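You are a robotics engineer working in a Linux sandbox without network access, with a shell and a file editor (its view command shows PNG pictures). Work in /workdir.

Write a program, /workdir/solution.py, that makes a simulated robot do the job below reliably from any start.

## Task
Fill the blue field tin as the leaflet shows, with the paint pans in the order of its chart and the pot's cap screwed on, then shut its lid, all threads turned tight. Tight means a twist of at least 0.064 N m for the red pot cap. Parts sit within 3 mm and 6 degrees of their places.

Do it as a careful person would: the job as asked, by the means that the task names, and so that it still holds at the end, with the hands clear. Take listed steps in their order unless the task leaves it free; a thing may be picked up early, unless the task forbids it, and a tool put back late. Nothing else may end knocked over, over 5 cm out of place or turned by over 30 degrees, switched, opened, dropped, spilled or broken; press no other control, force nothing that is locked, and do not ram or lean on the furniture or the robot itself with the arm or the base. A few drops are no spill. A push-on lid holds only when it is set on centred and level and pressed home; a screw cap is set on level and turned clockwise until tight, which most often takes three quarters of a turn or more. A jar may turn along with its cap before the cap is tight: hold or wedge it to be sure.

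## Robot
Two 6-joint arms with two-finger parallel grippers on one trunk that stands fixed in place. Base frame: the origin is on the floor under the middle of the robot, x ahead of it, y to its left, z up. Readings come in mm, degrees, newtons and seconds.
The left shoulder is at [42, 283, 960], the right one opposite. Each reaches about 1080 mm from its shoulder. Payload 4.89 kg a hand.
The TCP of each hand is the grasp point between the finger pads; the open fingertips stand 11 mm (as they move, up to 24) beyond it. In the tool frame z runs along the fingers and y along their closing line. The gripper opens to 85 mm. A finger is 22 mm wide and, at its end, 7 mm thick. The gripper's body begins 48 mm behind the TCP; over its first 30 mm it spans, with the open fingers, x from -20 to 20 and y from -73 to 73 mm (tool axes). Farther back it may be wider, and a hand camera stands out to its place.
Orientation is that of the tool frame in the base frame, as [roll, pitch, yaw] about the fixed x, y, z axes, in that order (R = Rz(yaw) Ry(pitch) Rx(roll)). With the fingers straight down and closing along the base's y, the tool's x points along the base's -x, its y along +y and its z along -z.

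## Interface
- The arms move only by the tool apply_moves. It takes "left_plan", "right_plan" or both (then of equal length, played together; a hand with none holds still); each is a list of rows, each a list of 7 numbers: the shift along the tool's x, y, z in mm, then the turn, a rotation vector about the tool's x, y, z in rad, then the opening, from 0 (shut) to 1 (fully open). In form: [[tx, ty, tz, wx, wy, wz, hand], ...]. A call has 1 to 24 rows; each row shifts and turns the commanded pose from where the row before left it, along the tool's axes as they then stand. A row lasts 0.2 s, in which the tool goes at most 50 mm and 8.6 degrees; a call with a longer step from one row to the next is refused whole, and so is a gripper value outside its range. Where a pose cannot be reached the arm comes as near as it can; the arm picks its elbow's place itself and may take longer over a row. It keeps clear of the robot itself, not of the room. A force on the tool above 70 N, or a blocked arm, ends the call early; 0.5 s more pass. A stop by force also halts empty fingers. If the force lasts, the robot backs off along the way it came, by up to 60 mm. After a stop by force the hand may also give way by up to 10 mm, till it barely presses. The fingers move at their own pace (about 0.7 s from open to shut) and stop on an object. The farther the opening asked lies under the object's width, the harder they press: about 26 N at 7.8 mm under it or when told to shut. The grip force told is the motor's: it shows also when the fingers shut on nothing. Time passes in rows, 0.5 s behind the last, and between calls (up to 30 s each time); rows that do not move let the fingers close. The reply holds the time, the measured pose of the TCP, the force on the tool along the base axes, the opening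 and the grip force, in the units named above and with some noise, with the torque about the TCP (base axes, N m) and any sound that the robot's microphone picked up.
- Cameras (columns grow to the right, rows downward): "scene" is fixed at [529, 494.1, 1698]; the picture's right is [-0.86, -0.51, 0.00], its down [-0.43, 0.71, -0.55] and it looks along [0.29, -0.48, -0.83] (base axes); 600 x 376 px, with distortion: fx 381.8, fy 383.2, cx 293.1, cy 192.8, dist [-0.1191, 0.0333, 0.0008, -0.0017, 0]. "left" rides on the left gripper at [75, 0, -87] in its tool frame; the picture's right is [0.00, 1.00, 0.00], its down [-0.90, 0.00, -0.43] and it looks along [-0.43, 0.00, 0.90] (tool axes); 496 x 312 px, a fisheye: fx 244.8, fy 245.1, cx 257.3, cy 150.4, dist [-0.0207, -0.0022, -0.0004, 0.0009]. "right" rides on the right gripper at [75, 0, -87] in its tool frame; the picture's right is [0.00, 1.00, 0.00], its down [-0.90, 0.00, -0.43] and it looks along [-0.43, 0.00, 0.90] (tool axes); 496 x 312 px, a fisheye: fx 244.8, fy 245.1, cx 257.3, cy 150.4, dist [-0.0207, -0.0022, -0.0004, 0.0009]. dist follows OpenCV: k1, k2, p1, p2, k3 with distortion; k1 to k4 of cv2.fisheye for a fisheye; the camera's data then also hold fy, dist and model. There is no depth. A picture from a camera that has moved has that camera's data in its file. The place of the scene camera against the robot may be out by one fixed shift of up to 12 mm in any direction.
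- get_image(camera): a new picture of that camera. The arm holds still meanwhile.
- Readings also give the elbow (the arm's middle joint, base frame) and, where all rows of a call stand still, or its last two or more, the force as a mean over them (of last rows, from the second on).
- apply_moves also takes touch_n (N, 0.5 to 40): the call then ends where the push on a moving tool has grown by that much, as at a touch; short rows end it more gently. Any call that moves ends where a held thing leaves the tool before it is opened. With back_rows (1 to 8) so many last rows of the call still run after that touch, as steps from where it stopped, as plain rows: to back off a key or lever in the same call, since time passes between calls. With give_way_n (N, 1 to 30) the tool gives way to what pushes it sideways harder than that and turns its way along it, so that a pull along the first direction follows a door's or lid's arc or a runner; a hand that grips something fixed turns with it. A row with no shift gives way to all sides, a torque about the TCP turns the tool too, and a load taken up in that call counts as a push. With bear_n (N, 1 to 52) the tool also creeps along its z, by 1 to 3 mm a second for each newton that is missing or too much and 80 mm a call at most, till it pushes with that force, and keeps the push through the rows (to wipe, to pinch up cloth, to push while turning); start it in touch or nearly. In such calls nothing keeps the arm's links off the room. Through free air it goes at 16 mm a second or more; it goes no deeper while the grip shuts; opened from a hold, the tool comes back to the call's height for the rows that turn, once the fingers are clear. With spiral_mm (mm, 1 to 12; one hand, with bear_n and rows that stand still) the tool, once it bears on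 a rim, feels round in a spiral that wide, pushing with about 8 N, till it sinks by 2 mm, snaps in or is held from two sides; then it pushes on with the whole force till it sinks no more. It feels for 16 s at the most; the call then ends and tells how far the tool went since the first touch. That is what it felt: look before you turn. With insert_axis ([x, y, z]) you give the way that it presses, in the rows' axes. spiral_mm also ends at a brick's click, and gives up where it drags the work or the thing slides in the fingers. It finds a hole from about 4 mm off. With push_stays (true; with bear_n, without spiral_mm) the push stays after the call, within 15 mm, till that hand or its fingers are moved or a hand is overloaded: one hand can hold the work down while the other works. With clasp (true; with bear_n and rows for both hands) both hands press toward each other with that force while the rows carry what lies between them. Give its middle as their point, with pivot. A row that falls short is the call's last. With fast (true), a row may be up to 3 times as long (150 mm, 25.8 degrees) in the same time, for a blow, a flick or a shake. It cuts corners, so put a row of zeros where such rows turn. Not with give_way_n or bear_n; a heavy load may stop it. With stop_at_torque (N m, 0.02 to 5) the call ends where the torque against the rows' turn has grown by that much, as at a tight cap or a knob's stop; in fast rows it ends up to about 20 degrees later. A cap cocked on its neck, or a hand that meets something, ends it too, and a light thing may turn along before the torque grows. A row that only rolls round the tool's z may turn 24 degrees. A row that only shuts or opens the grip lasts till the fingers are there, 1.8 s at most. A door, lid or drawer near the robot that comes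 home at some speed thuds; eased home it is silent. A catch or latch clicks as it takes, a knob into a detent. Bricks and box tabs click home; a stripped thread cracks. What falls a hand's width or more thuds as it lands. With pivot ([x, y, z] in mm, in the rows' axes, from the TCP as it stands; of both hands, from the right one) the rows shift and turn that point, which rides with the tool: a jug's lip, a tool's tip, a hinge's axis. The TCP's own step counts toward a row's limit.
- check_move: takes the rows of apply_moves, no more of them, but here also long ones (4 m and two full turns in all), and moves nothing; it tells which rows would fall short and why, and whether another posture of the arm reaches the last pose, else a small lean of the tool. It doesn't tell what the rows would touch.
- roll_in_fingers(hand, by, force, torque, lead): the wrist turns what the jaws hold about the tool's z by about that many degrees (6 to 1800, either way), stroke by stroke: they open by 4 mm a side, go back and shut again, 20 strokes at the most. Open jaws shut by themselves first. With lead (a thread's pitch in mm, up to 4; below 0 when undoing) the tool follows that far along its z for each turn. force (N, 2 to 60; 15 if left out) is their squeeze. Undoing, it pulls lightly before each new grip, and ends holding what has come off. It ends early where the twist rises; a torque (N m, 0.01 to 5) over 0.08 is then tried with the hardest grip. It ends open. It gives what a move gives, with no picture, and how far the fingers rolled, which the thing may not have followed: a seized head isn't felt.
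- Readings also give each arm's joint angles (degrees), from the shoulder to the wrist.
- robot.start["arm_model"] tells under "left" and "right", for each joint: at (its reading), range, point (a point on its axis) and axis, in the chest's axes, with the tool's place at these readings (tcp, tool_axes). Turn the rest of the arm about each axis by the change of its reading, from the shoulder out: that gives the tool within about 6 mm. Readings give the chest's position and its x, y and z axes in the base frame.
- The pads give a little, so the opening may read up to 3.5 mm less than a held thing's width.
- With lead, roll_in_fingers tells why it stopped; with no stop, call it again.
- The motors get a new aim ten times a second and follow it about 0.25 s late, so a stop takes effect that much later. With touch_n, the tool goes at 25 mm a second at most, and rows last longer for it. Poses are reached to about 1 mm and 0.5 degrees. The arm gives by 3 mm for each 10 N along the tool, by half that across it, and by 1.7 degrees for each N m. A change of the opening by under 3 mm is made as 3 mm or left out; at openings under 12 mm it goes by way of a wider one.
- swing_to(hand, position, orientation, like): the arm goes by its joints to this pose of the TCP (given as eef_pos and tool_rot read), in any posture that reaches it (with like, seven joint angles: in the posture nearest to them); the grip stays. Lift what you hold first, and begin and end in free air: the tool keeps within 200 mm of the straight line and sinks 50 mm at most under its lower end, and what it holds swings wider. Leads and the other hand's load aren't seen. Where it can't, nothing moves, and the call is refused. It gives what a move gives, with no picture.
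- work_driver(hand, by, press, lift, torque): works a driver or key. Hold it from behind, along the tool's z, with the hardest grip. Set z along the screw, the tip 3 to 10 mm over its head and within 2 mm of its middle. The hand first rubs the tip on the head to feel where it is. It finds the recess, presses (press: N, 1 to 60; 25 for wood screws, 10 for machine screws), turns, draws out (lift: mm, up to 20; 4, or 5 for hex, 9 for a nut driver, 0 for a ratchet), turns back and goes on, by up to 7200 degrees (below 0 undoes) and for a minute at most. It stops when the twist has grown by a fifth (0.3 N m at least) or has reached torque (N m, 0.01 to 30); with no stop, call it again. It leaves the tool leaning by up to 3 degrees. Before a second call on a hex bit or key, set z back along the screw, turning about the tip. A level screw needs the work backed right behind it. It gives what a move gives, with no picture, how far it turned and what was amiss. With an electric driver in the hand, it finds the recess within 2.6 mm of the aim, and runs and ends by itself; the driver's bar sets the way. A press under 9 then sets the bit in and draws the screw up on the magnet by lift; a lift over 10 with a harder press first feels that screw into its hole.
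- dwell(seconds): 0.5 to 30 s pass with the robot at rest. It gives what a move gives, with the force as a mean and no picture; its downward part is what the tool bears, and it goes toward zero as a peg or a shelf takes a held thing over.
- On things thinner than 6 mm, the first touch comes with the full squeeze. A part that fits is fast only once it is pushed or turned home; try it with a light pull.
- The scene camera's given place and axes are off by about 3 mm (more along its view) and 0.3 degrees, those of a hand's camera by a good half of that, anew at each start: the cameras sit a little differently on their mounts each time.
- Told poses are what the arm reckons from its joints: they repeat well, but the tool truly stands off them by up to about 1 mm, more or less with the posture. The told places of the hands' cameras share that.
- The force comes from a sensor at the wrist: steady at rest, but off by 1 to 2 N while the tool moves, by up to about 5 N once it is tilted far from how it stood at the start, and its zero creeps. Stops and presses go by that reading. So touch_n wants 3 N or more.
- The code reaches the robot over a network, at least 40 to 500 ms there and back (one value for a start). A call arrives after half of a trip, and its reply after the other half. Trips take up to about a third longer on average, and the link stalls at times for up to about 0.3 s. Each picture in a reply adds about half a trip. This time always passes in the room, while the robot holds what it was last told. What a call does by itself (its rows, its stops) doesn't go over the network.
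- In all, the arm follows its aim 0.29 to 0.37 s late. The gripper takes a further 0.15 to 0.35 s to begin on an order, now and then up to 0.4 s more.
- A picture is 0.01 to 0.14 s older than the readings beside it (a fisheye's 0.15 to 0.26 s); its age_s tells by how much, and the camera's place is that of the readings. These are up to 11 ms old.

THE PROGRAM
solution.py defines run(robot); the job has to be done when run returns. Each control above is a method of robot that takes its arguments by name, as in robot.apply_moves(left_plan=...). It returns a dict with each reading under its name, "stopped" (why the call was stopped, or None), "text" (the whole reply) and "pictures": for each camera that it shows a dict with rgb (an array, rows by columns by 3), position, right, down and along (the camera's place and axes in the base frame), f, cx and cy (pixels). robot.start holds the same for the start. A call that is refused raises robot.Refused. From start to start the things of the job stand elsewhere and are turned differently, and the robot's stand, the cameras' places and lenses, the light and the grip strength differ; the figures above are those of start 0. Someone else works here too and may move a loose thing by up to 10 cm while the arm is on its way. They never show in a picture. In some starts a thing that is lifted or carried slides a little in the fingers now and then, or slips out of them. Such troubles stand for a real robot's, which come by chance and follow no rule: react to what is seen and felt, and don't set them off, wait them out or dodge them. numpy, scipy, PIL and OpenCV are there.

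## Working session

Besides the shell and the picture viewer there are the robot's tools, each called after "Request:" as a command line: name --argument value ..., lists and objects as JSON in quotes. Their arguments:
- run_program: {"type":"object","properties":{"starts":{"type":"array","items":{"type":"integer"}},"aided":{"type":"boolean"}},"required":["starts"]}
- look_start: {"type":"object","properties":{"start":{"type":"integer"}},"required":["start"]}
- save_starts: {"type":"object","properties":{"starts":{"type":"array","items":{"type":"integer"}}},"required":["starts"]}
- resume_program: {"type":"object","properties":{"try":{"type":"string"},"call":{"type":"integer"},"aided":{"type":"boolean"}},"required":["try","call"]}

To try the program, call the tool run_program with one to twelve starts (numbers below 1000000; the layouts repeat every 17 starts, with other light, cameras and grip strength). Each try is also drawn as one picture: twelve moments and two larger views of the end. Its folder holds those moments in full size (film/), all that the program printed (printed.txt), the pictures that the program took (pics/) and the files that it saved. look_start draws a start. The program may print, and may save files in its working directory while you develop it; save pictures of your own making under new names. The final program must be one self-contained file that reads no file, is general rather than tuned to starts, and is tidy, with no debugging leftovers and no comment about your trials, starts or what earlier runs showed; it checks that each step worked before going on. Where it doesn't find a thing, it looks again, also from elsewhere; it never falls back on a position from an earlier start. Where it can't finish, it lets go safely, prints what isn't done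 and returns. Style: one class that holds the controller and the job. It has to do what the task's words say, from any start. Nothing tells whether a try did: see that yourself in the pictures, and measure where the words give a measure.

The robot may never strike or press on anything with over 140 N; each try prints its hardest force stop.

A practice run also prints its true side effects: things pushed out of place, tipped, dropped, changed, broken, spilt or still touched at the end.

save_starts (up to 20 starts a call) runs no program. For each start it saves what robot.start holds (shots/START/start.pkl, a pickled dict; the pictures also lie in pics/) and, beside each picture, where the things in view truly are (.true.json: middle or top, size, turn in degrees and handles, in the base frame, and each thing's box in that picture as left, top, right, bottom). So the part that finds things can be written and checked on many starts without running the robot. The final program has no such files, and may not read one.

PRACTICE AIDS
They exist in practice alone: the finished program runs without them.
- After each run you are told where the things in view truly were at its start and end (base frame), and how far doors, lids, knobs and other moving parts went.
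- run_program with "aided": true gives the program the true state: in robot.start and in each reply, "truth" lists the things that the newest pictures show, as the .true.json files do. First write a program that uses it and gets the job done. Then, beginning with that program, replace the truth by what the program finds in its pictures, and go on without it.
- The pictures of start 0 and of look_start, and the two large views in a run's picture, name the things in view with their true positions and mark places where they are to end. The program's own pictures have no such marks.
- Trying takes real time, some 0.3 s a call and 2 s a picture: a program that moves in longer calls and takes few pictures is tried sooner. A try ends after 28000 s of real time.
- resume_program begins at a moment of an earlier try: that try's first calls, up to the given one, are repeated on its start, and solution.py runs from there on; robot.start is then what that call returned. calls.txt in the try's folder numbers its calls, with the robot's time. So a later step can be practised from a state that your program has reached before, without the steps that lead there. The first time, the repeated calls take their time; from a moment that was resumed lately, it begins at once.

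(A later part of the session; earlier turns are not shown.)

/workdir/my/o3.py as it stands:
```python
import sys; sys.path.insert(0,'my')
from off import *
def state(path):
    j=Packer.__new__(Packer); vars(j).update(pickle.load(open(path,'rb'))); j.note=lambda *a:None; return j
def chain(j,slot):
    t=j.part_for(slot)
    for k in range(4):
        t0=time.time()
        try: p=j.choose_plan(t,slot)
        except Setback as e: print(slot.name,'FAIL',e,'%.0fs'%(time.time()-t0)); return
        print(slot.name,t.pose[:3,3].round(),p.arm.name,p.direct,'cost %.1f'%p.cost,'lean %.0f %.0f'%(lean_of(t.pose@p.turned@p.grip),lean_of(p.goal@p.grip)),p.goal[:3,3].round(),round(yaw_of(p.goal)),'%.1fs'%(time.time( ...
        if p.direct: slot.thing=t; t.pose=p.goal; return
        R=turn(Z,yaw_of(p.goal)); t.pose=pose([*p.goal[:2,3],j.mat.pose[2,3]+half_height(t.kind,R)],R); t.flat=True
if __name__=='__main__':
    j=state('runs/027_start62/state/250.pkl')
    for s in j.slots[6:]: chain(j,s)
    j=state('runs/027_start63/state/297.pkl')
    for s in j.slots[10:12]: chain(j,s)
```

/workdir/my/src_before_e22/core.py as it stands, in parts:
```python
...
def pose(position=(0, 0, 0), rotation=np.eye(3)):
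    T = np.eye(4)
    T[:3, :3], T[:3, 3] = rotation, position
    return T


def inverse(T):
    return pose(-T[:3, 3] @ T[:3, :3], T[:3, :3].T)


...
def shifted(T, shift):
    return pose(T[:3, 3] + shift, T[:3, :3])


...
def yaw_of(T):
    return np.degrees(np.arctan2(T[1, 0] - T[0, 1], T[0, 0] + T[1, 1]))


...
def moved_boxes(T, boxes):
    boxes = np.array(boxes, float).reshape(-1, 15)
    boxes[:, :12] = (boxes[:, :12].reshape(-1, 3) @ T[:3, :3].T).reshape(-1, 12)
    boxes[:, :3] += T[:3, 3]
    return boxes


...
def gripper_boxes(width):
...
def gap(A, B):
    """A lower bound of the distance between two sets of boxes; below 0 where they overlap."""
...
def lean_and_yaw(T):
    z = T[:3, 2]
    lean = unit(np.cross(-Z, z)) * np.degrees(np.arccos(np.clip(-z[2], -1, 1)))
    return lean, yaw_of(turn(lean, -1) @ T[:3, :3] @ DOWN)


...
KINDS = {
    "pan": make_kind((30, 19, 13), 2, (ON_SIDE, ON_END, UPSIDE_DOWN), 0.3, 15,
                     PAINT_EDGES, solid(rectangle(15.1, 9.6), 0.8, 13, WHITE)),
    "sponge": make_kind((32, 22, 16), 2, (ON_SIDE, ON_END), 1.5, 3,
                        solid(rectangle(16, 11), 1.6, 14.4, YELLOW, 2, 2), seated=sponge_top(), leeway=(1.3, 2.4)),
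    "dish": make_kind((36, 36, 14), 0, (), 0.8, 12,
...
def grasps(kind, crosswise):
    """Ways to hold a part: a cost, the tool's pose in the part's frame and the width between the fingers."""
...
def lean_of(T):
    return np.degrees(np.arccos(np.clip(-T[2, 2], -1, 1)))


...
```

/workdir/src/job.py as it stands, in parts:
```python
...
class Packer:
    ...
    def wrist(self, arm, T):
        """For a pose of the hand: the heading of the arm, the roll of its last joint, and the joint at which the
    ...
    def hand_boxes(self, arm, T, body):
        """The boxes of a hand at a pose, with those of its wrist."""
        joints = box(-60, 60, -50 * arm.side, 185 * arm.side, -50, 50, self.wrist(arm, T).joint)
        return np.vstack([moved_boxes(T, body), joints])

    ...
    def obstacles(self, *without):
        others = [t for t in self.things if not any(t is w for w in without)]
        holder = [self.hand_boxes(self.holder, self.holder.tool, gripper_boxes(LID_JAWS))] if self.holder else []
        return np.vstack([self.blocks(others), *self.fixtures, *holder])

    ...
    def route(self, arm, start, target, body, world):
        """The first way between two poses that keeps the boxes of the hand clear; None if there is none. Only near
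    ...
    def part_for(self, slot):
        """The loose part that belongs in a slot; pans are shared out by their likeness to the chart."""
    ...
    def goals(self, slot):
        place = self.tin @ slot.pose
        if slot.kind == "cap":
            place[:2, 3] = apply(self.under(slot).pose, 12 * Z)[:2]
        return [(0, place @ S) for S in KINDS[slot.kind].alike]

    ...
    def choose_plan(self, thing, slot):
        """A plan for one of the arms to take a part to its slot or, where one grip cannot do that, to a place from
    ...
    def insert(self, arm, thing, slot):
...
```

View /workdir/runs/036_start148/film.png

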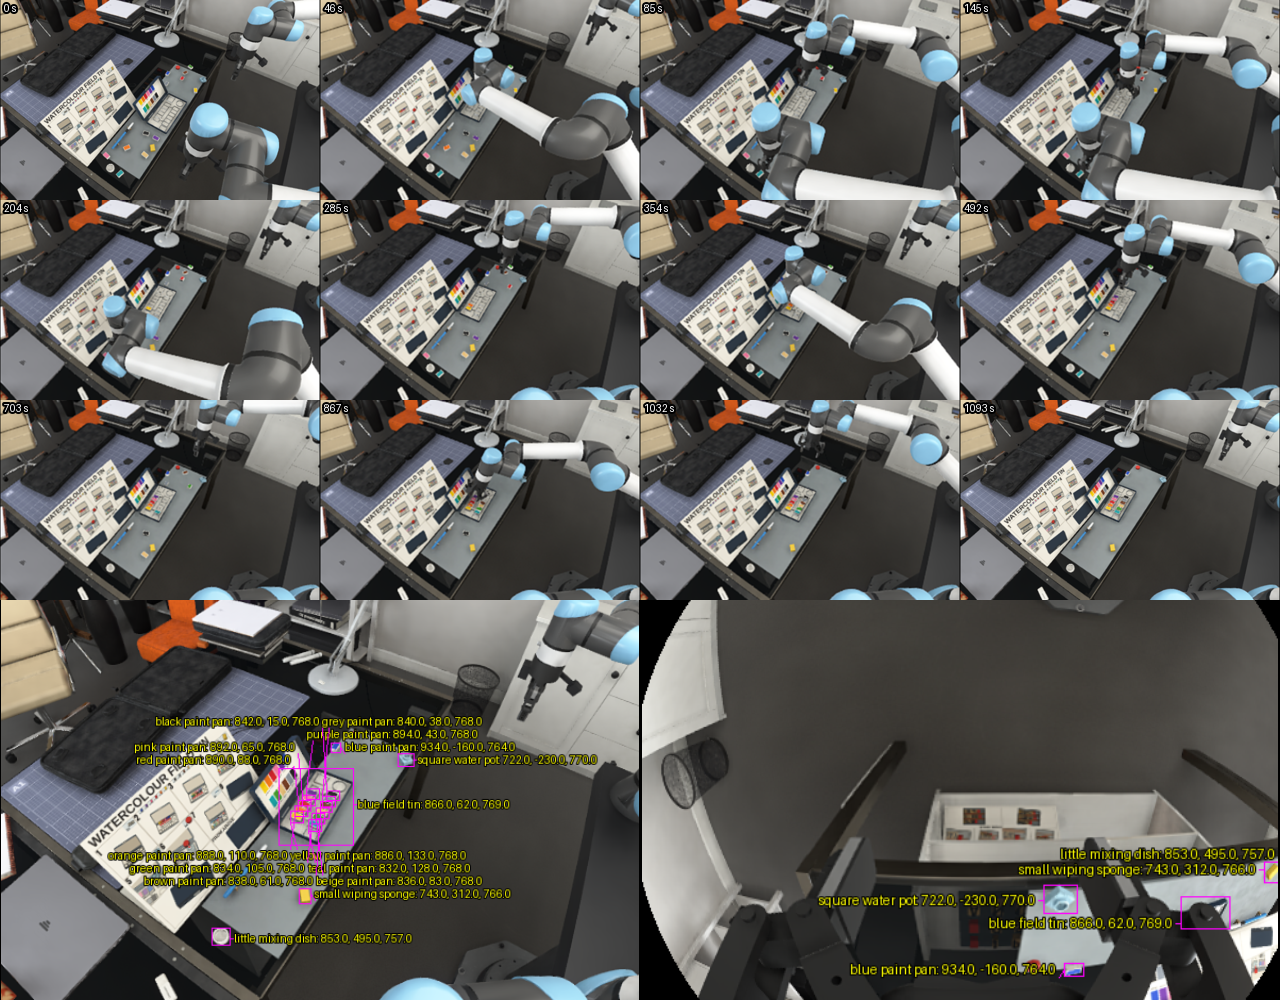

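```bash
cd /workdir; cat > my/o17.py <<'E'
import sys; sys.path.insert(0,'my')
from o3 import *
j=state('runs/036_start148/state/218.pkl'); s=j.slots[5]; t=j.part_for(s)
print(j.tin[:3,3],t.pose[:3,3],yaw_of(t.pose))
world=j.obstacles(t)
for a in j.arms.values():
    rows=[]
    for cost,grip,w in grasps('pan',False):
        for _,g in j.goals(s):
            T=g@grip
            if lean_of(T)>45: continue
            W=j.wrist(a,shifted(T,32*Z)); st=max(np.linalg.norm(np.cross(j.wrist(a,shifted(T,d*Z)).joint[:3,3]-a.shoulder,j.wrist(a,shifted(T,d*Z)).joint[:3,1])) for d in (0,32))
            body=np.vstack([gripper_boxes(w-2)[:8:4],gripper_boxes(w+5)])
            cl=min(gap(j.hand_boxes(a,shifted(T,d*Z),body),world) for d in (0,15,32))
            rows.append((round(lean_and_yaw(T)[0][0]),round(lean_and_yaw(T)[1]),round(812-st),round(W.roll),round(cl,1),inverse(grip)[:3,3].round()))
    for key in sorted({r[:2] for r in rows}):
        print(a.name,max((r for r in rows if r[:2]==key),key=lambda r:r[4]))
E
python my/o17.py
```

```text
[863.9  62.1 757.8] [ 934.  -161.2  764.2] 95.392637357898
left (-40, -85, 67, -74, np.float64(-10.0), array([10.,  0., 25.]))
left (-40, 95, 67, 106, np.float64(-10.0), array([-10.,   0.,  25.]))
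left (-30, -85, 50, -73, np.float64(-4.5), array([10.,  0., 23.]))
left (-30, 95, 50, 107, np.float64(-4.5), array([-10.,   0.,  23.]))
left (-20, -85, 30, -71, np.float64(-2.2), array([10., -0., 23.]))
left (-20, 95, 30, 109, np.float64(-2.2), array([-10.,   0.,  23.]))
left (-10, -85, 8, -69, np.float64(0.2), array([10.,  0., 23.]))
left (-10, 95, 8, 111, np.float64(0.2), array([-10.,   0.,  23.]))
left (0, -85, -16, -67, np.float64(2.6), array([10.,  0., 25.]))
left (0, 95, -16, 113, np.float64(2.6), array([-10.,   0.,  25.]))
left (10, -85, -41, -64, np.float64(0.7), array([ 8.,  0., 25.]))
left (10, 95, -41, 116, np.float64(0.7), array([-8.,  0., 25.]))
left (20, -85, -65, -61, np.float64(-2.4), array([ 4., -0., 25.]))
left (20, 95, -65, 119, np.float64(-2.4), array([-4.,  0., 25.]))
left (30, -85, -89, -57, np.float64(-4.7), array([ 0.,  0., 25.]))
left (30, 95, -89, 123, np.float64(-4.7), array([-0.,  0., 25.]))
left (40, -85, -110, -52, np.float64(-7.6), array([-10.,   0.,  21.]))
left (40, 95, -110, 128, np.float64(-7.6), array([10.,  0., 21.]))
right (-40, -85, -107, -120, np.float64(-10.0), array([10.,  0., 25.]))
right (-40, 95, -107, 60, np.float64(-10.0), array([-10.,   0.,  25.]))
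right (-30, -85, -85, -114, np.float64(-4.5), array([10.,  0., 23.]))
right (-30, 95, -85, 66, np.float64(-4.5), array([-10.,   0.,  23.]))
right (-20, -85, -64, -110, np.float64(-2.2), array([10., -0., 23.]))
right (-20, 95, -64, 70, np.float64(-2.2), array([-10.,   0.,  23.]))
right (-10, -85, -44, -107, np.float64(0.2), array([10.,  0., 23.]))
right (-10, 95, -44, 73, np.float64(0.2), array([-10.,   0.,  23.]))
right (0, -85, -26, -104, np.float64(2.6), array([10.,  0., 25.]))
right (0, 95, -26, 76, np.float64(2.6), array([-10.,   0.,  25.]))
right (10, -85, -9, -101, np.float64(0.7), array([ 8.,  0., 25.]))
right (10, 95, -9, 79, np.float64(0.7), array([-8.,  0., 25.]))
right (20, -85, 5, -99, np.float64(-2.4), array([ 4., -0., 25.]))
right (20, 95, 5, 81, np.float64(-2.4), array([-4.,  0., 25.]))
right (30, -85, 18, -97, np.float64(-4.7), array([ 0.,  0., 25.]))
right (30, 95, 18, 83, np.float64(-4.7), array([-0.,  0., 25.]))
right (40, -85, 26, -96, np.float64(-7.6), array([-10.,   0.,  21.]))
right (40, 95, 26, 84, np.float64(-7.6), array([10.,  0., 21.]))
```

```bash
cd /workdir; sed -n '/ 403 /,/ 436 /p' runs/036_start181/notes.txt | cut -c1-150; grep -B6 -A2 "no free way" runs/036_start164/notes.txt | cut -c1-170; cat > my/o18.py <<'E'
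import sys; sys.path.insert(0,'my')
from o3 import *
j=state('runs/036_start181/state/769.pkl'); s=j.slots[12]; t=j.part_for(s); a=j.arms['left']
p=j.choose_plan(t,s); T=p.goal@p.grip
print(p.goal[:3,3],p.cost)
for d in (0,15,32,34,40):
    W=j.wrist(a,shifted(T,d*Z)); print(d,812-np.linalg.norm(np.cross(W.joint[:3,3]-a.shoulder,W.joint[:3,1])),W.roll)
start=shifted(t.pose@p.turned@p.grip,34*Z); target=shifted(T,34*Z)
body=np.vstack([gripper_boxes(p.width), moved_boxes(inverse(p.grip), KINDS['sponge'].box)])
for dz in (0,-2,-4,-6,-8):
  for w in (p.width,18.8):
    body=np.vstack([gripper_boxes(w), moved_boxes(inverse(p.grip), KINDS['sponge'].box)])
    r=j.route(a,shifted(start,dz*Z),target,body,j.obstacles(t)); print(dz,w,r and [q[:3,3].round() for q in r])
E
timeout 500 python my/o18.py
```

```text
 403   739 p84  tin 0.76 [-0.3  0.2 -0. ]
 403   739 p84  check paint pan 12 0.96 [ 0.1  0.5  0.8 -1.1 -0.3  0.2]
 403   739 p84  SAVED paint pan 12
 403   739 p84  PLAN sponge left False 6.87 flat [  -6.2    7.9    0.  -141.9] [  0. -10.   0.   0.] 36.00 [-4.3  0.  22.7]
 406   774 p85  close look 0.85 flat 0.00 [ 0.7 -0.6 -0.  -0.   0.  -0.7]
 411   780 p85  gripped 18.80 9.40 [-0.4 -0.3 -0.6  0.   0.   0.2]
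 411   780 p85  lift 170.50 False
 413   782 p86  held 0.97 [-0.2 -0.  -0.1 -0.  -2.9  0. ]
 413   782 p86  SETBACK the left hand has no free way
 425   812 p87  tin 0.87 [ 0.1 -0.3  0.1]
 436   832 p92  found brush [ -35.2 -250.3   10.3] 0.95 0.89
 256   581 p59  close look 0.89 flat 0.01 [ 0.1  0.  -0.  -0.   0.  -0. ]
 256   581 p59  colour gap 0.89 [0.9 5. ]
 258   585 p59  felt [-2.4  0.4 -5.4] [-0.6 -0.6  0.8]
 262   592 p59  gripped 19.20 16.50 [-0.1  0.4  0.5  0.1  0.  -0.2]
 262   592 p59  lift 22.67 True
 264   594 p60  held 0.75 [-0.   0.   0.  -0.  -2.5  0. ]
 264   594 p60  SETBACK the left hand has no free way
 276   629 p61  tin 0.81 [ 0.4  1.  -0.1]
 287   653 p66  found brush [ -35.6 -250.9   10.3] 0.69 0.89
--
 472  1040 p101 SAVED paint pan 12
 472  1040 p101 PLAN sponge left False 7.30 flat [  -6.2    7.9    0.  -142. ] [  0. -10.   0.   0.] 36.00 [-4.3  0.  22.7]
 475  1076 p102 close look 0.78 flat 0.00 [ 1.1 -0.6 -0.   0.   0.  -0. ]
 480  1084 p102 gripped 19.20 7.90 [ 0.1  0.2 -1.3 -0.2 -0.2  0.2]
 480  1084 p102 lift 171.31 False
 482  1086 p103 held 0.99 [-0.   0.  -0.1  0.  -2.2 -0. ]
 482  1086 p103 SETBACK the left hand has no free way
 494  1119 p104 tin 0.79 [ 0. -0.  0.]
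 505  1142 p109 found brush [ -35.  -251.1   10.2] 0.72 0.89
[755.7 154.5 766.2] 19.821196749476968
0 166.031155643661 -113.13031930731414
15 164.15219816808406 -113.13031930731414
32 161.61093362582005 -113.13031930731414
34 161.2834145956257 -113.13031930731414
40 160.26501927234187 -113.13031930731414
0 22.0 [array([758., 158., 823.])]
0 18.8 [array([758., 158., 823.])]
-2 22.0 [array([758., 158., 823.])]
-2 18.8 [array([758., 158., 823.])]
-4 22.0 [array([758., 158., 823.])]
-4 18.8 [array([758., 158., 823.])]
-6 22.0 [array([758., 158., 823.])]
-6 18.8 [array([758., 158., 823.])]
-8 22.0 [array([758., 158., 823.])]
-8 18.8 [array([758., 158., 823.])]
```

```bash
cd /workdir; grep -E "PLAN|SETBACK|felt|close look|found pan \[ *1[0-9][0-9]" runs/036_start142/notes.txt | cut -c1-160 | head -120
```

```text
  18    41 p5   felt [-0.6  0.3  8.2] [0.5 0.1 1.1]
  19    42 p5   felt [-0.6  0.3  8.2] [1.1 0.  0.9]
  42    88 p13  felt [ 0.2  1.2 10.5] [-0.1 -0.1  0.5]
  43    89 p13  felt [ 0.2  1.3 10.5] [-0.2 -0.3  0.5]
  53   104 p17  found pan [ 144.7 -265.7    6.5] 0.00 0.61
  53   104 p17  found pan [163.8 -78.3   4.3] 24.42 0.56
  71   177 p22  close look 0.74  22.14 [ 0.1  1.1 -0.6 -2.4 -0.4 -0.3]
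  71   177 p22  SETBACK from near by the paint pan 1 has another colour
  79   193 p25  found pan [161.7 -78.1   4.2] 22.99 0.76
  79   193 p25  found pan [ 129.6 -154.     6.5] 0.00 0.74
  79   193 p25  PLAN paint pan 1 right False 0.22 flat [  0.    0.   -0.  -43.8] [ 0. -0.  0.  0.] 33.00 [ 0.  0. 24.]
  82   204 p26  close look 0.79 flat 0.00 [-0.2 -0.3  0.   0.  -0.   0.3]
  92   222 p27  felt [ 0.2 -0.8  5.6] [-0.8  0.2  1.8]
  93   224 p27  felt [ 0.2 -0.8  5.6] [-0.4  0.3  1.2]
 102   238 p30  found pan [163.  -78.4   4.2] 23.13 0.69
 102   238 p30  found pan [ 142.9 -266.     6.5] 0.00 0.62
 111   274 p31  PLAN paint pan 1 right False 15.55 flat [ 59.1  10.5  -0.  -80. ] [-0.  0.  0. -0.] 44.00 [-4.2  0.  23.3]
 115   296 p32  close look 0.56 flat 90.00 [-0.3  0.  -0.7 -0.   0.5 -0. ]
 124   315 p33  felt [ 1.1 -0.1  5.3] [-0.7 -0.6  1.8]
 125   317 p33  felt [ 0.2 -0.4  5.2] [-0.6 -0.3  2.1]
 134   331 p36  found pan [ 142.2 -265.7    6.5] 0.00 0.63
 134   331 p36  found pan [163.1 -78.5   4.5] 24.95 0.60
 134   331 p36  PLAN paint pan 1 right True 3.52 flat [ -0.   0.   0. -14.] [ -0.   -0.    0.  -89.9] 44.00 [-10.    0.   23.3]
 137   342 p37  close look 0.81 flat 0.00 [ 0.1  0.3 -0.  -0.  -0.  -0. ]
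 139   346 p37  felt [0.1 0.1 4.7] [ 0.4 -0.6  1.3]
 140   347 p37  felt [-0.2  0.1  4.6] [-0.3 -0.5  1.9]
 140   347 p37  SETBACK the fingers meet something on their way to the pan
 154   374 p43  found pan [ 142.6 -265.6    6.5] 0.01 0.66
 154   374 p43  found pan [164.3 -77.9   4. ] 23.52 0.62
 154   374 p43  PLAN paint pan 1 right True 3.52 flat [ -0.    0.    0.  -14.2] [ -0.  -0.   0. -90.] 44.00 [-10.    0.   23.3]
 157   390 p44  close look 0.76 flat 0.00 [-0.   0.3 -0.  -0.  -0.   0.5]
 159   394 p44  felt [-0.3 -0.2  4.8] [-0.7 -1.2  1.6]
 160   395 p44  felt [-0.2 -0.1  4.6] [-0.9 -0.7  2.3]
 160   395 p44  SETBACK the fingers meet something on their way to the pan
 174   422 p50  found pan [ 143.  -265.2    6.5] 0.00 0.66
 174   422 p50  found pan [164.1 -77.6   4.1] 23.33 0.60
 174   422 p50  PLAN paint pan 1 right True 3.52 flat [ -0.    0.    0.  -14.2] [-0.  -0.   0.  89.9] 44.00 [10.   0.  23.3]
 177   436 p51  close look 0.86 flat 0.00 [ 0.2  0.4 -0.  -0.  -0.   0.1]
 179   441 p51  felt [0.5 0.3 4.5] [-0.1 -0.5  1.1]
 180   442 p51  felt [-0.3 -0.1  4.6] [-0.2 -0.5  1.6]
 180   442 p51  SETBACK the fingers meet something on their way to the pan
 194   469 p57  found pan [ 143.6 -265.1    6.5] 0.00 0.66
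 194   469 p57  found pan [164.6 -77.5   3.9] 22.71 0.60
 199   492 p59  close look 0.71 flat 0.00 [ 0.8 -0.  -0.6 -4.4 -7.5  1.8]
 199   492 p59  PLAN paint pan 1 right True 3.52 flat [  0.    0.   -0.  -14.2] [-0.  -0.   0.  89.9] 44.00 [10.   0.  23.3]
 202   497 p60  close look 0.76 flat 0.01 [ 0.1 -0.1  0.   0.   0.  -0.1]
 204   501 p60  felt [0.6 0.9 4.8] [ 0.1 -0.7  0.7]
 205   503 p60  felt [0.1 0.4 4.5] [-0.3 -0.4  1.6]
 205   503 p60  SETBACK the fingers meet something on their way to the pan
 219   530 p66  found pan [ 143.1 -265.5    6.5] 0.00 0.66
 219   530 p66  found pan [164.3 -77.8   3.9] 22.71 0.60
 219   530 p66  PLAN paint pan 1 right True 3.52 flat [ -0.    0.    0.  -13.8] [-0. -0.  0. 90.] 44.00 [10.   0.  23.3]
 222   545 p67  close look 0.88 flat 0.00 [ 0.7  0.3  0.  -0.  -0.   0.1]
 224   549 p67  felt [-0.1  0.3  4.8] [-0.8  0.1  0.9]
 225   550 p67  felt [-0.1  0.5  4.5] [-0.4 -0.7  0.8]
 225   550 p67  SETBACK the fingers meet something on their way to the pan
 239   577 p73  found pan [ 143.5 -265.4    6.5] 0.00 0.65
 239   577 p73  found pan [164.5 -77.9   4.1] 23.40 0.59
 244   600 p75  close look 0.69 flat 0.00 [ 0.8 -0.1 -1.  -3.9 -6.5  1.1]
 244   600 p75  PLAN paint pan 1 right True 3.52 flat [  0.    0.   -0.  -13.9] [-0.  -0.   0.  89.9] 44.00 [10.   0.  23.3]
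 247   605 p76  close look 0.73 flat 0.01 [ 0.2  0.1 -0.   0.  -0.  -0. ]
 249   610 p76  felt [ 0.4 -0.1  4.9] [ 0.  -0.4  1.6]
 250   611 p76  felt [0.7 0.2 4.7] [-0.3 -0.6  1.1]
 250   611 p76  SETBACK the fingers meet something on their way to the pan
 264   638 p82  found pan [ 143.2 -265.2    6.5] 0.00 0.66
 264   638 p82  found pan [164.2 -77.6   4. ] 23.13 0.60
 264   638 p82  PLAN paint pan 1 right True 3.52 flat [  0.   0.  -0. -14.] [-0.  -0.   0.  89.9] 44.00 [10.   0.  23.3]
 267   653 p83  close look 0.84 flat 0.01 [ 0.5  0.3 -0.  -0.  -0.  -0.2]
 269   657 p83  felt [-0.8  0.   4.5] [-0.1  0.4  1.1]
 270   659 p83  felt [ 0.1 -0.5  4.5] [-0.8  0.4  1.7]
 270   659 p83  SETBACK the fingers meet something on their way to the pan
 284   685 p89  found pan [ 143.  -265.2    6.5] 0.00 0.65
 284   685 p89  found pan [164.  -77.7   4.2] 24.27 0.61
 284   685 p89  PLAN paint pan 1 right False 4.28 flat [-0.  0.  0. 76.] [ 0. -0.  0. 90.] 33.00 [ 0.  0. 24.]
 287   708 p90  close look 0.69 flat 0.00 [ 0.5  0.2 -0.  -0.  -0.   0. ]
 309   747 p94  found pan [ 143.7 -265.1    6.5] 0.00 0.62
 309   747 p94  found pan [163.7 -78.    4.6] 25.79 0.58
 309   747 p94  PLAN paint pan 1 right True 3.45 flat [-0.   0.   0.  -0.1] [-0.  -0.   0.  89.9] 44.00 [10.   0.  23.3]
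 312   757 p95  close look 0.86 flat 0.00 [-0.4  0.3 -0.  -0.  -0.  -0.3]
 320   771 p96  SETBACK the right hand did not get through: stopped in row 7 (right hand): the held thing left the tool; the commanded pose is now the measured 
 321   774 p96  PLAN paint pan 2 left True 0.73 flat [-0.   0.   0.  56.6] [-0.  -0.   0.  89.9] 44.00 [ 0.   0.  23.3]
 325   783 p97  close look 0.93 flat 0.00 [-0.5 -0.  -0.  -0.   0.   0.2]
 360   868 p104 close look 0.76  22.26 [ 0.3  1.1 -1.2 -3.5 -0.8  1.1]
 360   868 p104 PLAN paint pan 3 right False 10.20  [26.7  6.1 -0.  55.7] [ 0.  0. -0.  0.] 33.00 [-0.2  0.  26. ]
 363   905 p105 close look 0.71  21.95 [ 0.2 -0.3 -0.3 -0.3 -0.2  0.9]
 384   943 p109 found pan [ 142.7 -265.6    6.5] 0.00 0.61
 393   978 p110 PLAN paint pan 3 right True 0.89 flat [-0.   0.   0.  88.7] [ -0.  -0.   0. -90.] 44.00 [ 0.   0.  23.3]
 397   989 p111 close look 0.69 flat 0.00 [-0.2 -0.3 -0.   0.  -0.   0.4]
 418  1029 p115 PLAN paint pan 4 left True 0.53 flat [ 0.  -0.   0.  16.8] [-0.  -0.   0.  89.8] 44.00 [ 0.   0.  23.3]
 422  1040 p116 close look 0.94 flat 0.00 [-0.  -0.3  0.  -0.   0.   0.1]
 443  1078 p120 PLAN paint pan 5 left True 0.87 flat [  0.   -0.    0.  -83.6] [ -0.  -0.   0. -90.] 44.00 [ 0.   0.  23.3]
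 447  1088 p121 close look 0.96 flat 0.00 [ 0.3 -0.2 -0.  -0.   0.  -0.1]
 468  1126 p125 SETBACK the paint pan 6 cannot be taken where it lies
 484  1178 p132 found pan [ 142.9 -264.3    6.5] 0.00 0.61
 484  1178 p132 SETBACK the paint pan 6 cannot be taken where it lies
 499  1233 p139 found pan [ 143.  -264.4    6.5] 0.01 0.62
 499  1233 p139 SETBACK the paint pan 6 cannot be taken where it lies
 500  1265 p139 PLAN paint pan 7 left True 3.47 flat [ 0.   0.  -0.   3.6] [-0.  -0.   0.  89.8] 44.00 [10.   0.  23.3]
 504  1275 p140 close look 0.97 flat 0.00 [-0.2  0.2 -0.  -0.   0.  -0.1]
 526  1317 p144 PLAN paint pan 8 right True 0.83 flat [ 0.   0.  -0.  76.5] [ -0.  -0.   0. -90.] 44.00 [ 0.   0.  23.3]
 530  1327 p145 close look 0.84 flat 0.00 [-0.4  0.1 -0.   0.   0.  -1.5]
 552  1370 p149 PLAN paint pan 9 left True 0.52 flat [ 0.  -0.   0.  13.4] [-0.  -0.   0.  89.8] 44.00 [ 0.   0.  23.3]
 556  1381 p150 close look 0.94 flat 0.01 [ 0.2 -0.4  0.  -0.   0.   0.4]
 575  1420 p154 PLAN paint pan 10 right True 0.76 flat [-0.   0.   0.  60.8] [ -0.  -0.   0. -90.] 44.00 [ 0.   0.  23.3]
 579  1431 p155 close look 0.69 flat 0.00 [ 0.6 -0.4 -0.  -0.   0.  -0. ]
 601  1472 p159 PLAN paint pan 11 right False 3.77 flat [ 9.6 -2.7  0.  74.4] [ -8.7  -5.    0.  -60. ] 33.00 [-0.1  0.  24. ]
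 605  1487 p160 close look 0.67 flat 0.00 [ 1.6  0.7 -0.  -0.   0.  -0.3]
 607  1491 p160 felt [-0.9 -0.1 -5.4] [-0.9 -0.5 -0.8]
 629  1532 p164 PLAN paint pan 11 right True 0.60 flat [-0.   0.   0.  29.8] [-0.  -0.   0.  89.8] 44.00 [ 0.   0.  23.3]
 632  1542 p165 close look 0.83 flat 0.00 [ 0.3  0.3 -0.  -0.   0.   0.5]
 639  1554 p166 SETBACK the right hand did not get through: stopped in row 7 (right hand): the held thing left the tool; the commanded pose is now the measured 
 676  1649 p180 PLAN paint pan 11 right False 1.41 flat [  0.    0.   -0.  -41.5] [ 0. -0.  0.  0.] 33.00 [ 4.  0. 24.]
 679  1658 p181 close look 0.84 flat 0.00 [-0.4 -0.6 -0.   0.  -0.  -0.5]
 708  1727 p186 PLAN paint pan 11 right True 0.89 flat [ -0.    0.    0.  -88.5] [ -0.  -0.   0. -90.] 44.00 [ 0.   0.  23.3]
 712  1738 p187 close look 0.86 flat 0.00 [-0.3  0.2 -0.   0.  -0.  -1.6]
 758  1874 p200 PLAN paint pan 12 left False 0.22 flat [  0.    0.   -0.  -44.7] [ 0. -0.  0.  0.] 33.00 [ 0.  0. 24.]
 761  1880 p201 close look 0.93 flat 0.00 [ 0.1  0.1 -0.   0.   0.  -0.6]
 790  1949 p206 SETBACK the paint pan 12 cannot be taken where it lies
 806  2009 p213 SETBACK the paint pan 12 cannot be taken where it lies
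 821  2071 p220 SETBACK the paint pan 12 cannot be taken where it lies
```

View /workdir/runs/036_start142/film.png

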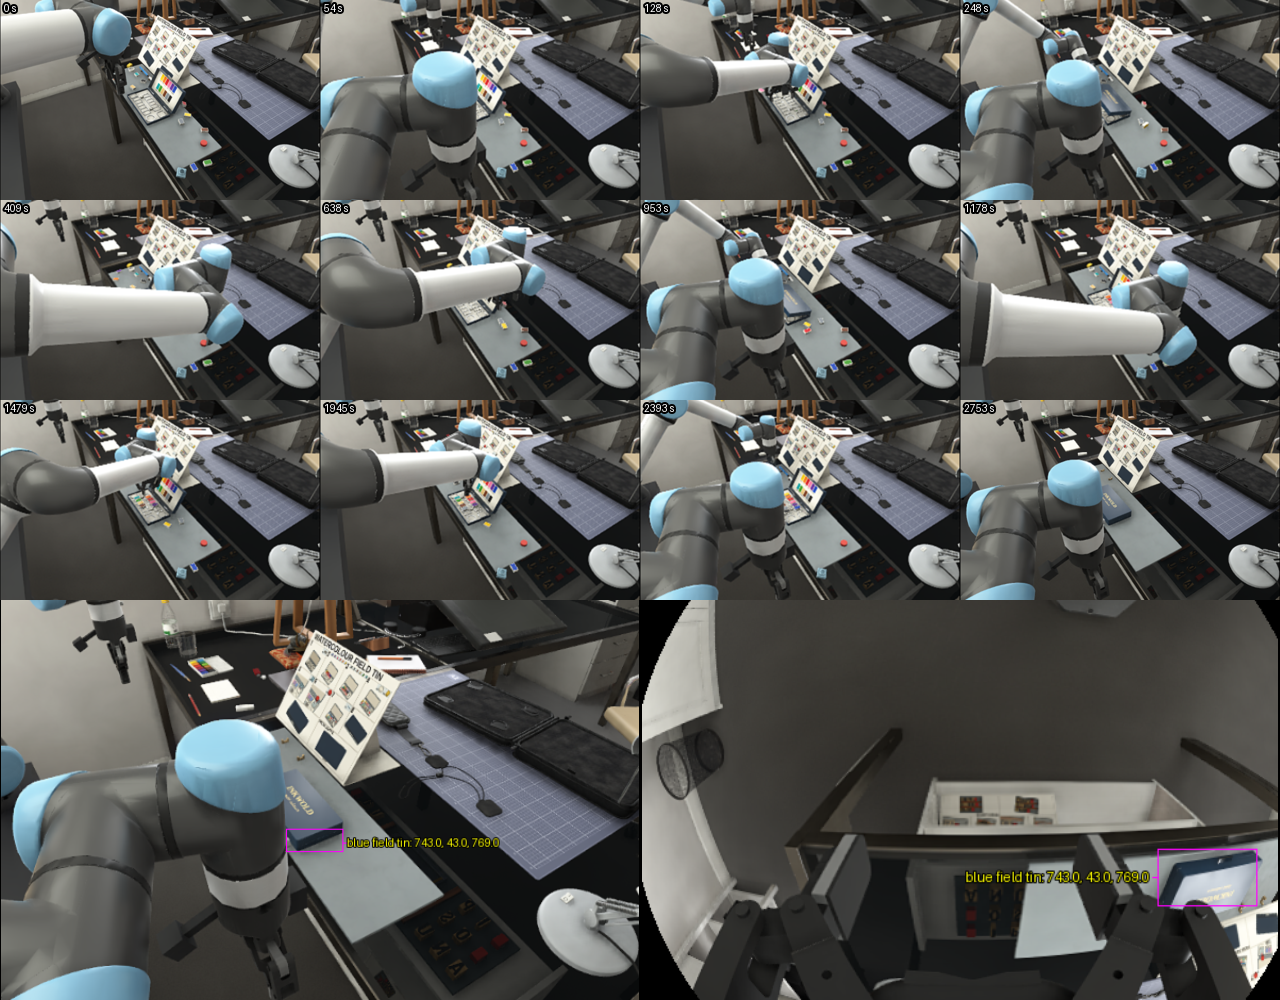

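```bash
cd /workdir; grep -E "found" runs/036_start142/notes.txt | cut -c1-100 | awk '$3=="p17"||$3=="p30"||$3=="p36"||$3=="p43"||$3=="p132"||$3=="p94"'; cat my/t.py | head -40; cat my/a3.py; python my/a3.py runs/036_start142 '[14,15,16,34,36,37]' 3
```

```text
  53   104 p17  found brush [116.1 239.7  10.2] 0.40 0.91
  53   104 p17  found pan [ 70.3 184.6   6.3] 0.01 0.88
  53   104 p17  found pan [ -3.9 163.2   6.2] 0.00 0.88
  53   104 p17  found pan [ 65.9 263.9   6.3] 0.00 0.87
  53   104 p17  found dish [ 60.5 328.1   6.7] 0.00 0.88
  53   104 p17  found pan [-12.6 345.9   6.3] 0.00 0.81
  53   104 p17  found pan [-69.1 165.3   6.2] 0.00 0.90
  53   104 p17  found pan [-58.6 276.5   6.3] 0.00 0.87
  53   104 p17  found sponge [ 72.8 388.7  -0.2] 0.00 0.87
  53   104 p17  found pan [  55.3 -398.1   -1.5] 0.01 0.69
  53   104 p17  found pan [  -2.9 -389.    -1.5] 0.01 0.65
  53   104 p17  found pot [ -58.6 -386.6    9.3] 14.72 0.72
  53   104 p17  found pan [  82.9 -173.2    6.5] 0.01 0.65
  53   104 p17  found cap [  97.7 -319.1    6. ] 0.00 0.87
  53   104 p17  found pan [ 144.7 -265.7    6.5] 0.00 0.61
  53   104 p17  found pan [163.8 -78.3   4.3] 24.42 0.56
 102   238 p30  found pan [  53.2 -398.2   -1.5] 0.01 0.67
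 102   238 p30  found pan [  -4.9 -389.    -1.5] 0.01 0.65
 102   238 p30  found pot [ -60.7 -386.7    9. ] 13.94 0.71
 102   238 p30  found pan [  84.  -201.     9.5] 90.00 0.67
 102   238 p30  found pan [163.  -78.4   4.2] 23.13 0.69
 102   238 p30  found cap [  95.9 -319.5    6. ] 0.00 0.85
 102   238 p30  found pan [ 142.9 -266.     6.5] 0.00 0.62
 134   331 p36  found pan [  52.3 -397.8   -1.5] 0.01 0.67
 134   331 p36  found pan [  -5.8 -388.3   -1.5] 0.01 0.63
 134   331 p36  found pot [ -61.5 -385.9    9. ] 14.36 0.72
 134   331 p36  found pan [  76.2 -203.9    6.5] 0.01 0.59
 134   331 p36  found cap [  95.1 -318.7    6. ] 0.00 0.85
 134   331 p36  found pan [ 142.2 -265.7    6.5] 0.00 0.63
 134   331 p36  found pan [163.1 -78.5   4.5] 24.95 0.60
 154   374 p43  found pan [ 142.6 -265.6    6.5] 0.01 0.66
 154   374 p43  found pan [  53.4 -397.9   -1.5] 0.01 0.66
 154   374 p43  found pan [  76.8 -203.6    6.5] 0.01 0.59
 154   374 p43  found cap [  95.8 -318.9    6. ] 0.00 0.84
 154   374 p43  found pan [  -4.6 -388.6   -1.5] 0.01 0.62
 154   374 p43  found pot [ -60.3 -386.3    9.1] 14.65 0.72
 154   374 p43  found pan [164.3 -77.9   4. ] 23.52 0.62
 309   747 p94  found pan [  53.9 -397.6   -1.5] 0.01 0.67
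 309   747 p94  found pan [  -4.3 -388.4   -1.5] 0.01 0.65
 309   747 p94  found pan [  10.3 -240.4    6.5] 0.01 0.68
 309   747 p94  found pot [ -59.9 -386.5    8.9] 14.05 0.71
 309   747 p94  found pan [  83.6 -168.7    6.5] 0.01 0.64
 309   747 p94  found cap [  96.6 -318.5    6. ] 0.00 0.87
 309   747 p94  found pan [ 143.7 -265.1    6.5] 0.00 0.62
 309   747 p94  found pan [163.7 -78.    4.6] 25.79 0.58
 484  1178 p132 found pot [ -60.2 -386.3    8.6] 13.44 0.73
 484  1178 p132 found pan [  -4.5 -386.8   -1.5] 0.01 0.66
 484  1178 p132 found cap [  96.2 -317.6    6. ] 0.00 0.84
 484  1178 p132 found pan [ 142.9 -264.3    6.5] 0.00 0.61
 484  1178 p132 found pan [  54.1 -396.2   -1.5] 0.01 0.74
 484  1178 p132 found pan [  82.8 -168.3    6.5] 0.01 0.57
 484  1178 p132 found pan [  16.4 -156.8    6.5] 0.00 0.58
import sys,pickle,json; sys.path.insert(0,'src')
from core import *
def V(run,n,mount=np.eye(4),w=None):
    d=pickle.load(open(f'{run}/{n}.pkl','rb'))
    p=d["pic"]; told=pose(p["position"],np.array([p["right"],p["down"],p["along"]]).T)
    return make_view(p,told@inverse(NOM),w or d.get("w",36),mount)
def overlay(v,edges,k=3,mask=None,win=None,reach=1.5):
    im=cv2.resize(v.rgb[:,:,::-1],None,fx=k,fy=k,interpolation=cv2.INTER_CUBIC)
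    m=match(v,edges,reach,mask or ())
    if len(m[0]):
        for p,o,t in zip(project(v,m[0]),m[2],m[3]):
            c=(0,255,0) if t>.5 and abs(o)<.8 else (0,0,255) if t>.5 else (255,0,255)
            cv2.circle(im,tuple(np.round(((p+.5)*k-.5)*4).astype(int)),4,c,-1,shift=2)
    if win is not None:
        u=project(v,win[0]); r=win[1]; im=np.pad(im,((r*k,r*k),(r*k,r*k),(0,0)))
        u=np.clip(u,0,[495,311]); a,b=int(u[0]*k),int(u[1]*k); im=im[b:b+2*r*k,a:a+2*r*k]
    return im
def tile(ims,n):
    ims=list(ims)
    while len(ims)%n: ims.append(np.zeros_like(ims[0]))
    return np.vstack([np.hstack(ims[i:i+n]) for i in range(0,len(ims),n)])
np.set_printoptions(precision=2,suppress=True,linewidth=200)
NOM=pose([75,0,-87],turn(Y,-25.5)@turn(Z,90))
CAL=pickle.load(open('my/cal.pkl','rb'))
TINE=np.vstack([hollow(rectangle(58.4,113.5),4,13.4,WHITE,5,8),(lambda o:o[o[:,0]<60])(solid(rectangle(61.3,116.2),0.8,13.4,-WHITE,5,8))])
def rect(v,T,xr,yr,z,res):
    x,y=np.meshgrid(np.arange(xr[1],xr[0],-res),np.arange(yr[1],yr[0],-res),indexing='ij')
    u=project(v,apply(T,np.stack([x,y,0*x+z],-1))).astype(np.float32)
    return cv2.remap(v.rgb.astype(np.float32),u[...,0],u[...,1],cv2.INTER_CUBIC),sample(v.mask,u)
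def ticks(im,xr,yr,res,step=10):
    im=np.ascontiguousarray(np.clip(im,0,255).astype(np.uint8)[:,:,::-1])
    for y in range(-500,500,step):
        for x in range(-500,500,step):
            u,v=int(round((yr[1]-y)/res)),int(round((xr[1]-x)/res))
            if 0<=u<im.shape[1] and 0<=v<im.shape[0]:
                im[max(v-1,0):v+2,u]=im[v,max(u-1,0):u+2]=(0,0,255)
                if v<step/res: cv2.putText(im,str(y),(u-10,12),0,.4,(0,200,255),1)
                if u<step/res: cv2.putText(im,str(x),(2,v+4),0,.4,(0,200,255),1)
    return im
def bundle(edges_of,x,sd,items,reaches=(3,2,1.5,1,1,1),show=False):
import sys; sys.path.insert(0,'my')
from t import *
L=LOG(sys.argv[1]); idx=eval(sys.argv[2]); n=int(sys.argv[3])
ims=[]
for i in idx:
    if i<len(L):
        im=np.ascontiguousarray(L[i].rgb[:,:,::-1]); cv2.putText(im,str(i),(5,20),0,.6,(0,255,255),1); ims.append(im)
cv2.imwrite('pics/a3.png',tile(ims,n))
```

View /workdir/pics/a3.png

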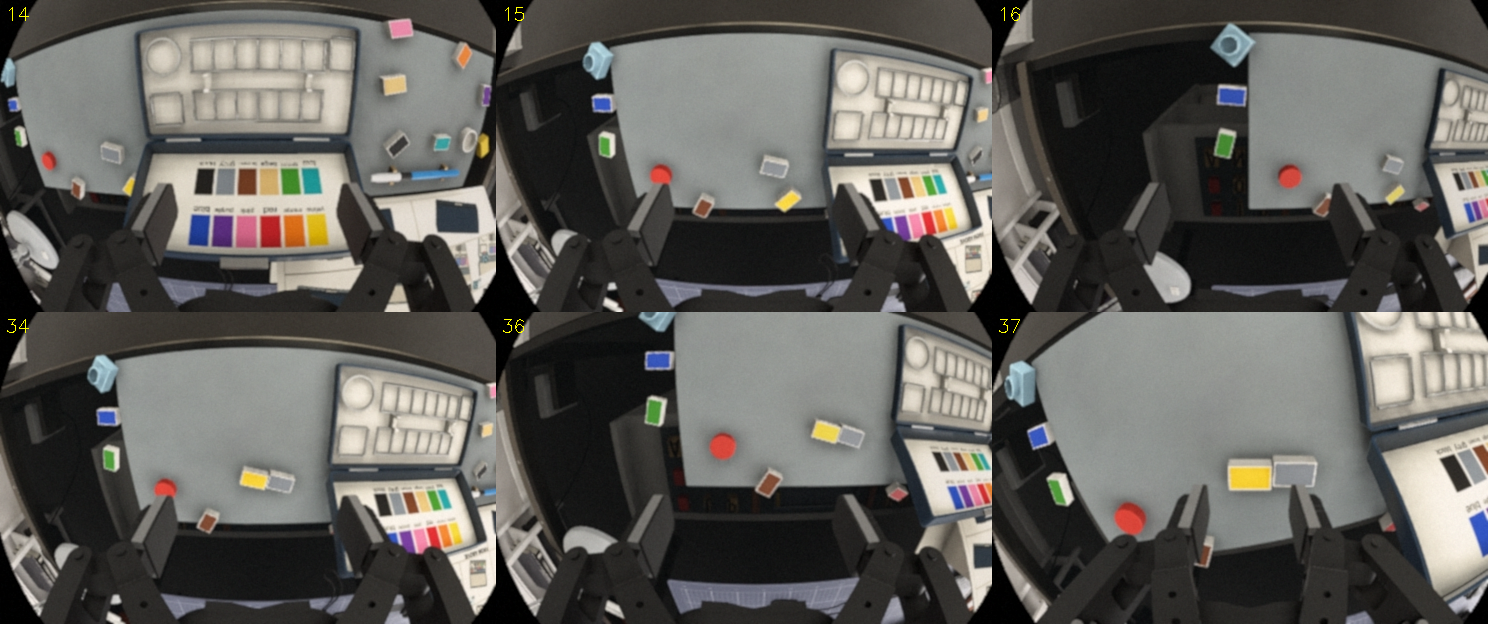

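```bash
cd /workdir; sed -n '/ 53  /,/ 82  /p' runs/036_start142/notes.txt | cut -c1-120 | tail -14;  sed -n '/ 790 /,$p' runs/036_start142/notes.txt | grep -E "PLAN|SETBACK" | cut -c1-150 | head -24; python my/a3.py runs/036_start142 '[20,21,22,23,24,25]' 3; sed -n '40,$p' my/t.py | grep -A16 "def LOG"
```

```text
  57   131 p19  colour gap 2.50 [2.5 3.3]
  57   131 p19  colour gap 2.50 [2.5 3.3]
  57   131 p19  colour gap 2.50 [2.5 3.3]
  60   139 p20  tin 0.95 [-0.2 -0.2  0. ]
  71   177 p22  close look 0.74  22.14 [ 0.1  1.1 -0.6 -2.4 -0.4 -0.3]
  71   177 p22  SETBACK from near by the paint pan 1 has another colour
  79   193 p25  found pan [161.7 -78.1   4.2] 22.99 0.76
  79   193 p25  found pan [ 129.6 -154.     6.5] 0.00 0.74
  79   193 p25  found pan [ 70.2 187.5   6.5] 0.00 0.61
  79   193 p25  colour gap 1.87 [1.9 3.3]
  79   193 p25  colour gap 1.87 [1.9 3.3]
  79   193 p25  colour gap 1.87 [1.9 3.3]
  79   193 p25  PLAN paint pan 1 right False 0.22 flat [  0.    0.   -0.  -43.8] [ 0. -0.  0.  0.] 33.00 [ 0.  0. 24.]
  82   204 p26  close look 0.79 flat 0.00 [-0.2 -0.3  0.   0.  -0.   0.3]
 790  1949 p206 SETBACK the paint pan 12 cannot be taken where it lies
 806  2009 p213 SETBACK the paint pan 12 cannot be taken where it lies
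 821  2071 p220 SETBACK the paint pan 12 cannot be taken where it lies
 822  2105 p220 PLAN paint pan 1 right True 3.73 flat [-0.3  0.1  0.  49.2] [ -0.   -0.    0.  -89.8] 44.00 [-10.    0.   23.3]
 826  2114 p221 SETBACK the paint pan 1 is not where it was
 832  2124 p223 PLAN paint pan 1 right True 3.58 flat [-0.   0.   0.  26.4] [ -0.   -0.    0.  -89.9] 44.00 [-10.    0.   23.3]
 857  2170 p228 PLAN paint pan 6 right False 4.93 flat [ 0.   0.  -0.  82.6] [  0.  -0.   0. -60.] 33.00 [ 0.  0. 24.]
 869  2199 p230 SETBACK the right hand did not get through: stopped in row 11 (right hand): the held thing left the tool; the commanded pose is now th
 883  2227 p236 PLAN paint pan 6 right True 3.78 flat [  0.    0.   -0.  -65.5] [-0. -0.  0. 90.] 44.00 [-10.    0.   23.3]
 908  2277 p241 PLAN paint pan 12 left True 3.90 flat [  0.    0.   -0.  -89.2] [ -0.  -0.   0. -90.] 44.00 [10.   0.  23.3]
 932  2327 p246 PLAN sponge left True 9.26 flat [  0.    0.   -0.  -55.5] [-0.  -0.   0.  90.1] 46.00 [-8.   0.  23.9]
 958  2381 p251 PLAN dish left True 3.49 flat [ 0.  -0.   0.  -7.2] [ -0.   -0.    0.  -89.8] 50.00 [ 0.   0.  22.2]
 989  2445 p258 PLAN pot right True 3.94  [ 12.9   0.3  -0.  -39.3] [ -0.   -0.    0.  -89.8] 46.00 [ 0.   0.  19.9]
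1013  2491 p263 PLAN cap right True 0.01 flat [-0.   0.   0.  -0.8] [-0.  -0.   0.   0.1] 42.00 [ 0.   0.  21.7]
1081  2646 p273 PLAN brush left True 2.97 flat [ -0.7   0.    0.  -90.3] [ -0.   -0.    0.  -89.7] 25.00 [ 0.   0.  23.9]
def LOG(run):
    import glob
    run=glob.glob(f'runs/{run}*')[0] if not run.startswith('runs') else run
    out=[]
    for l in pickle.load(open(run+'/log.pkl','rb')):
        T=camera_pose(l['pic'])@inverse(l['mount']); T[:3,3]=l.get('tool',T)[:3,3]; v=make_view(l['pic'],T,l['mount'],l['w'],l['error']); v.rgb=np.asarray(l['pic']['rgb']); v.l=l; out.append(v)
        v.mat=l['mat'] and mat_colour(v,l['mat'],np.vstack([moved_boxes(l["tin"],tin_boxes(l.get("lid",118)))]+[moved_boxes(P,KINDS[k].box) for k,P,h in l['things']]))
    return out
def show(v,k=2,tin=False,win=None,things=True):
    l=v.l; E=[placed(v.tool@l['held'] if held else T,KINDS[kind].edges) for kind,T,held in l['things']] if things else []
    if tin: E.append(placed(l['tin'],TIN_EDGES))
    if not E: E=[placed(pose([0,0,9000]),TIN_EDGES)]
    return overlay(v,np.vstack(E),k,win=win)
```

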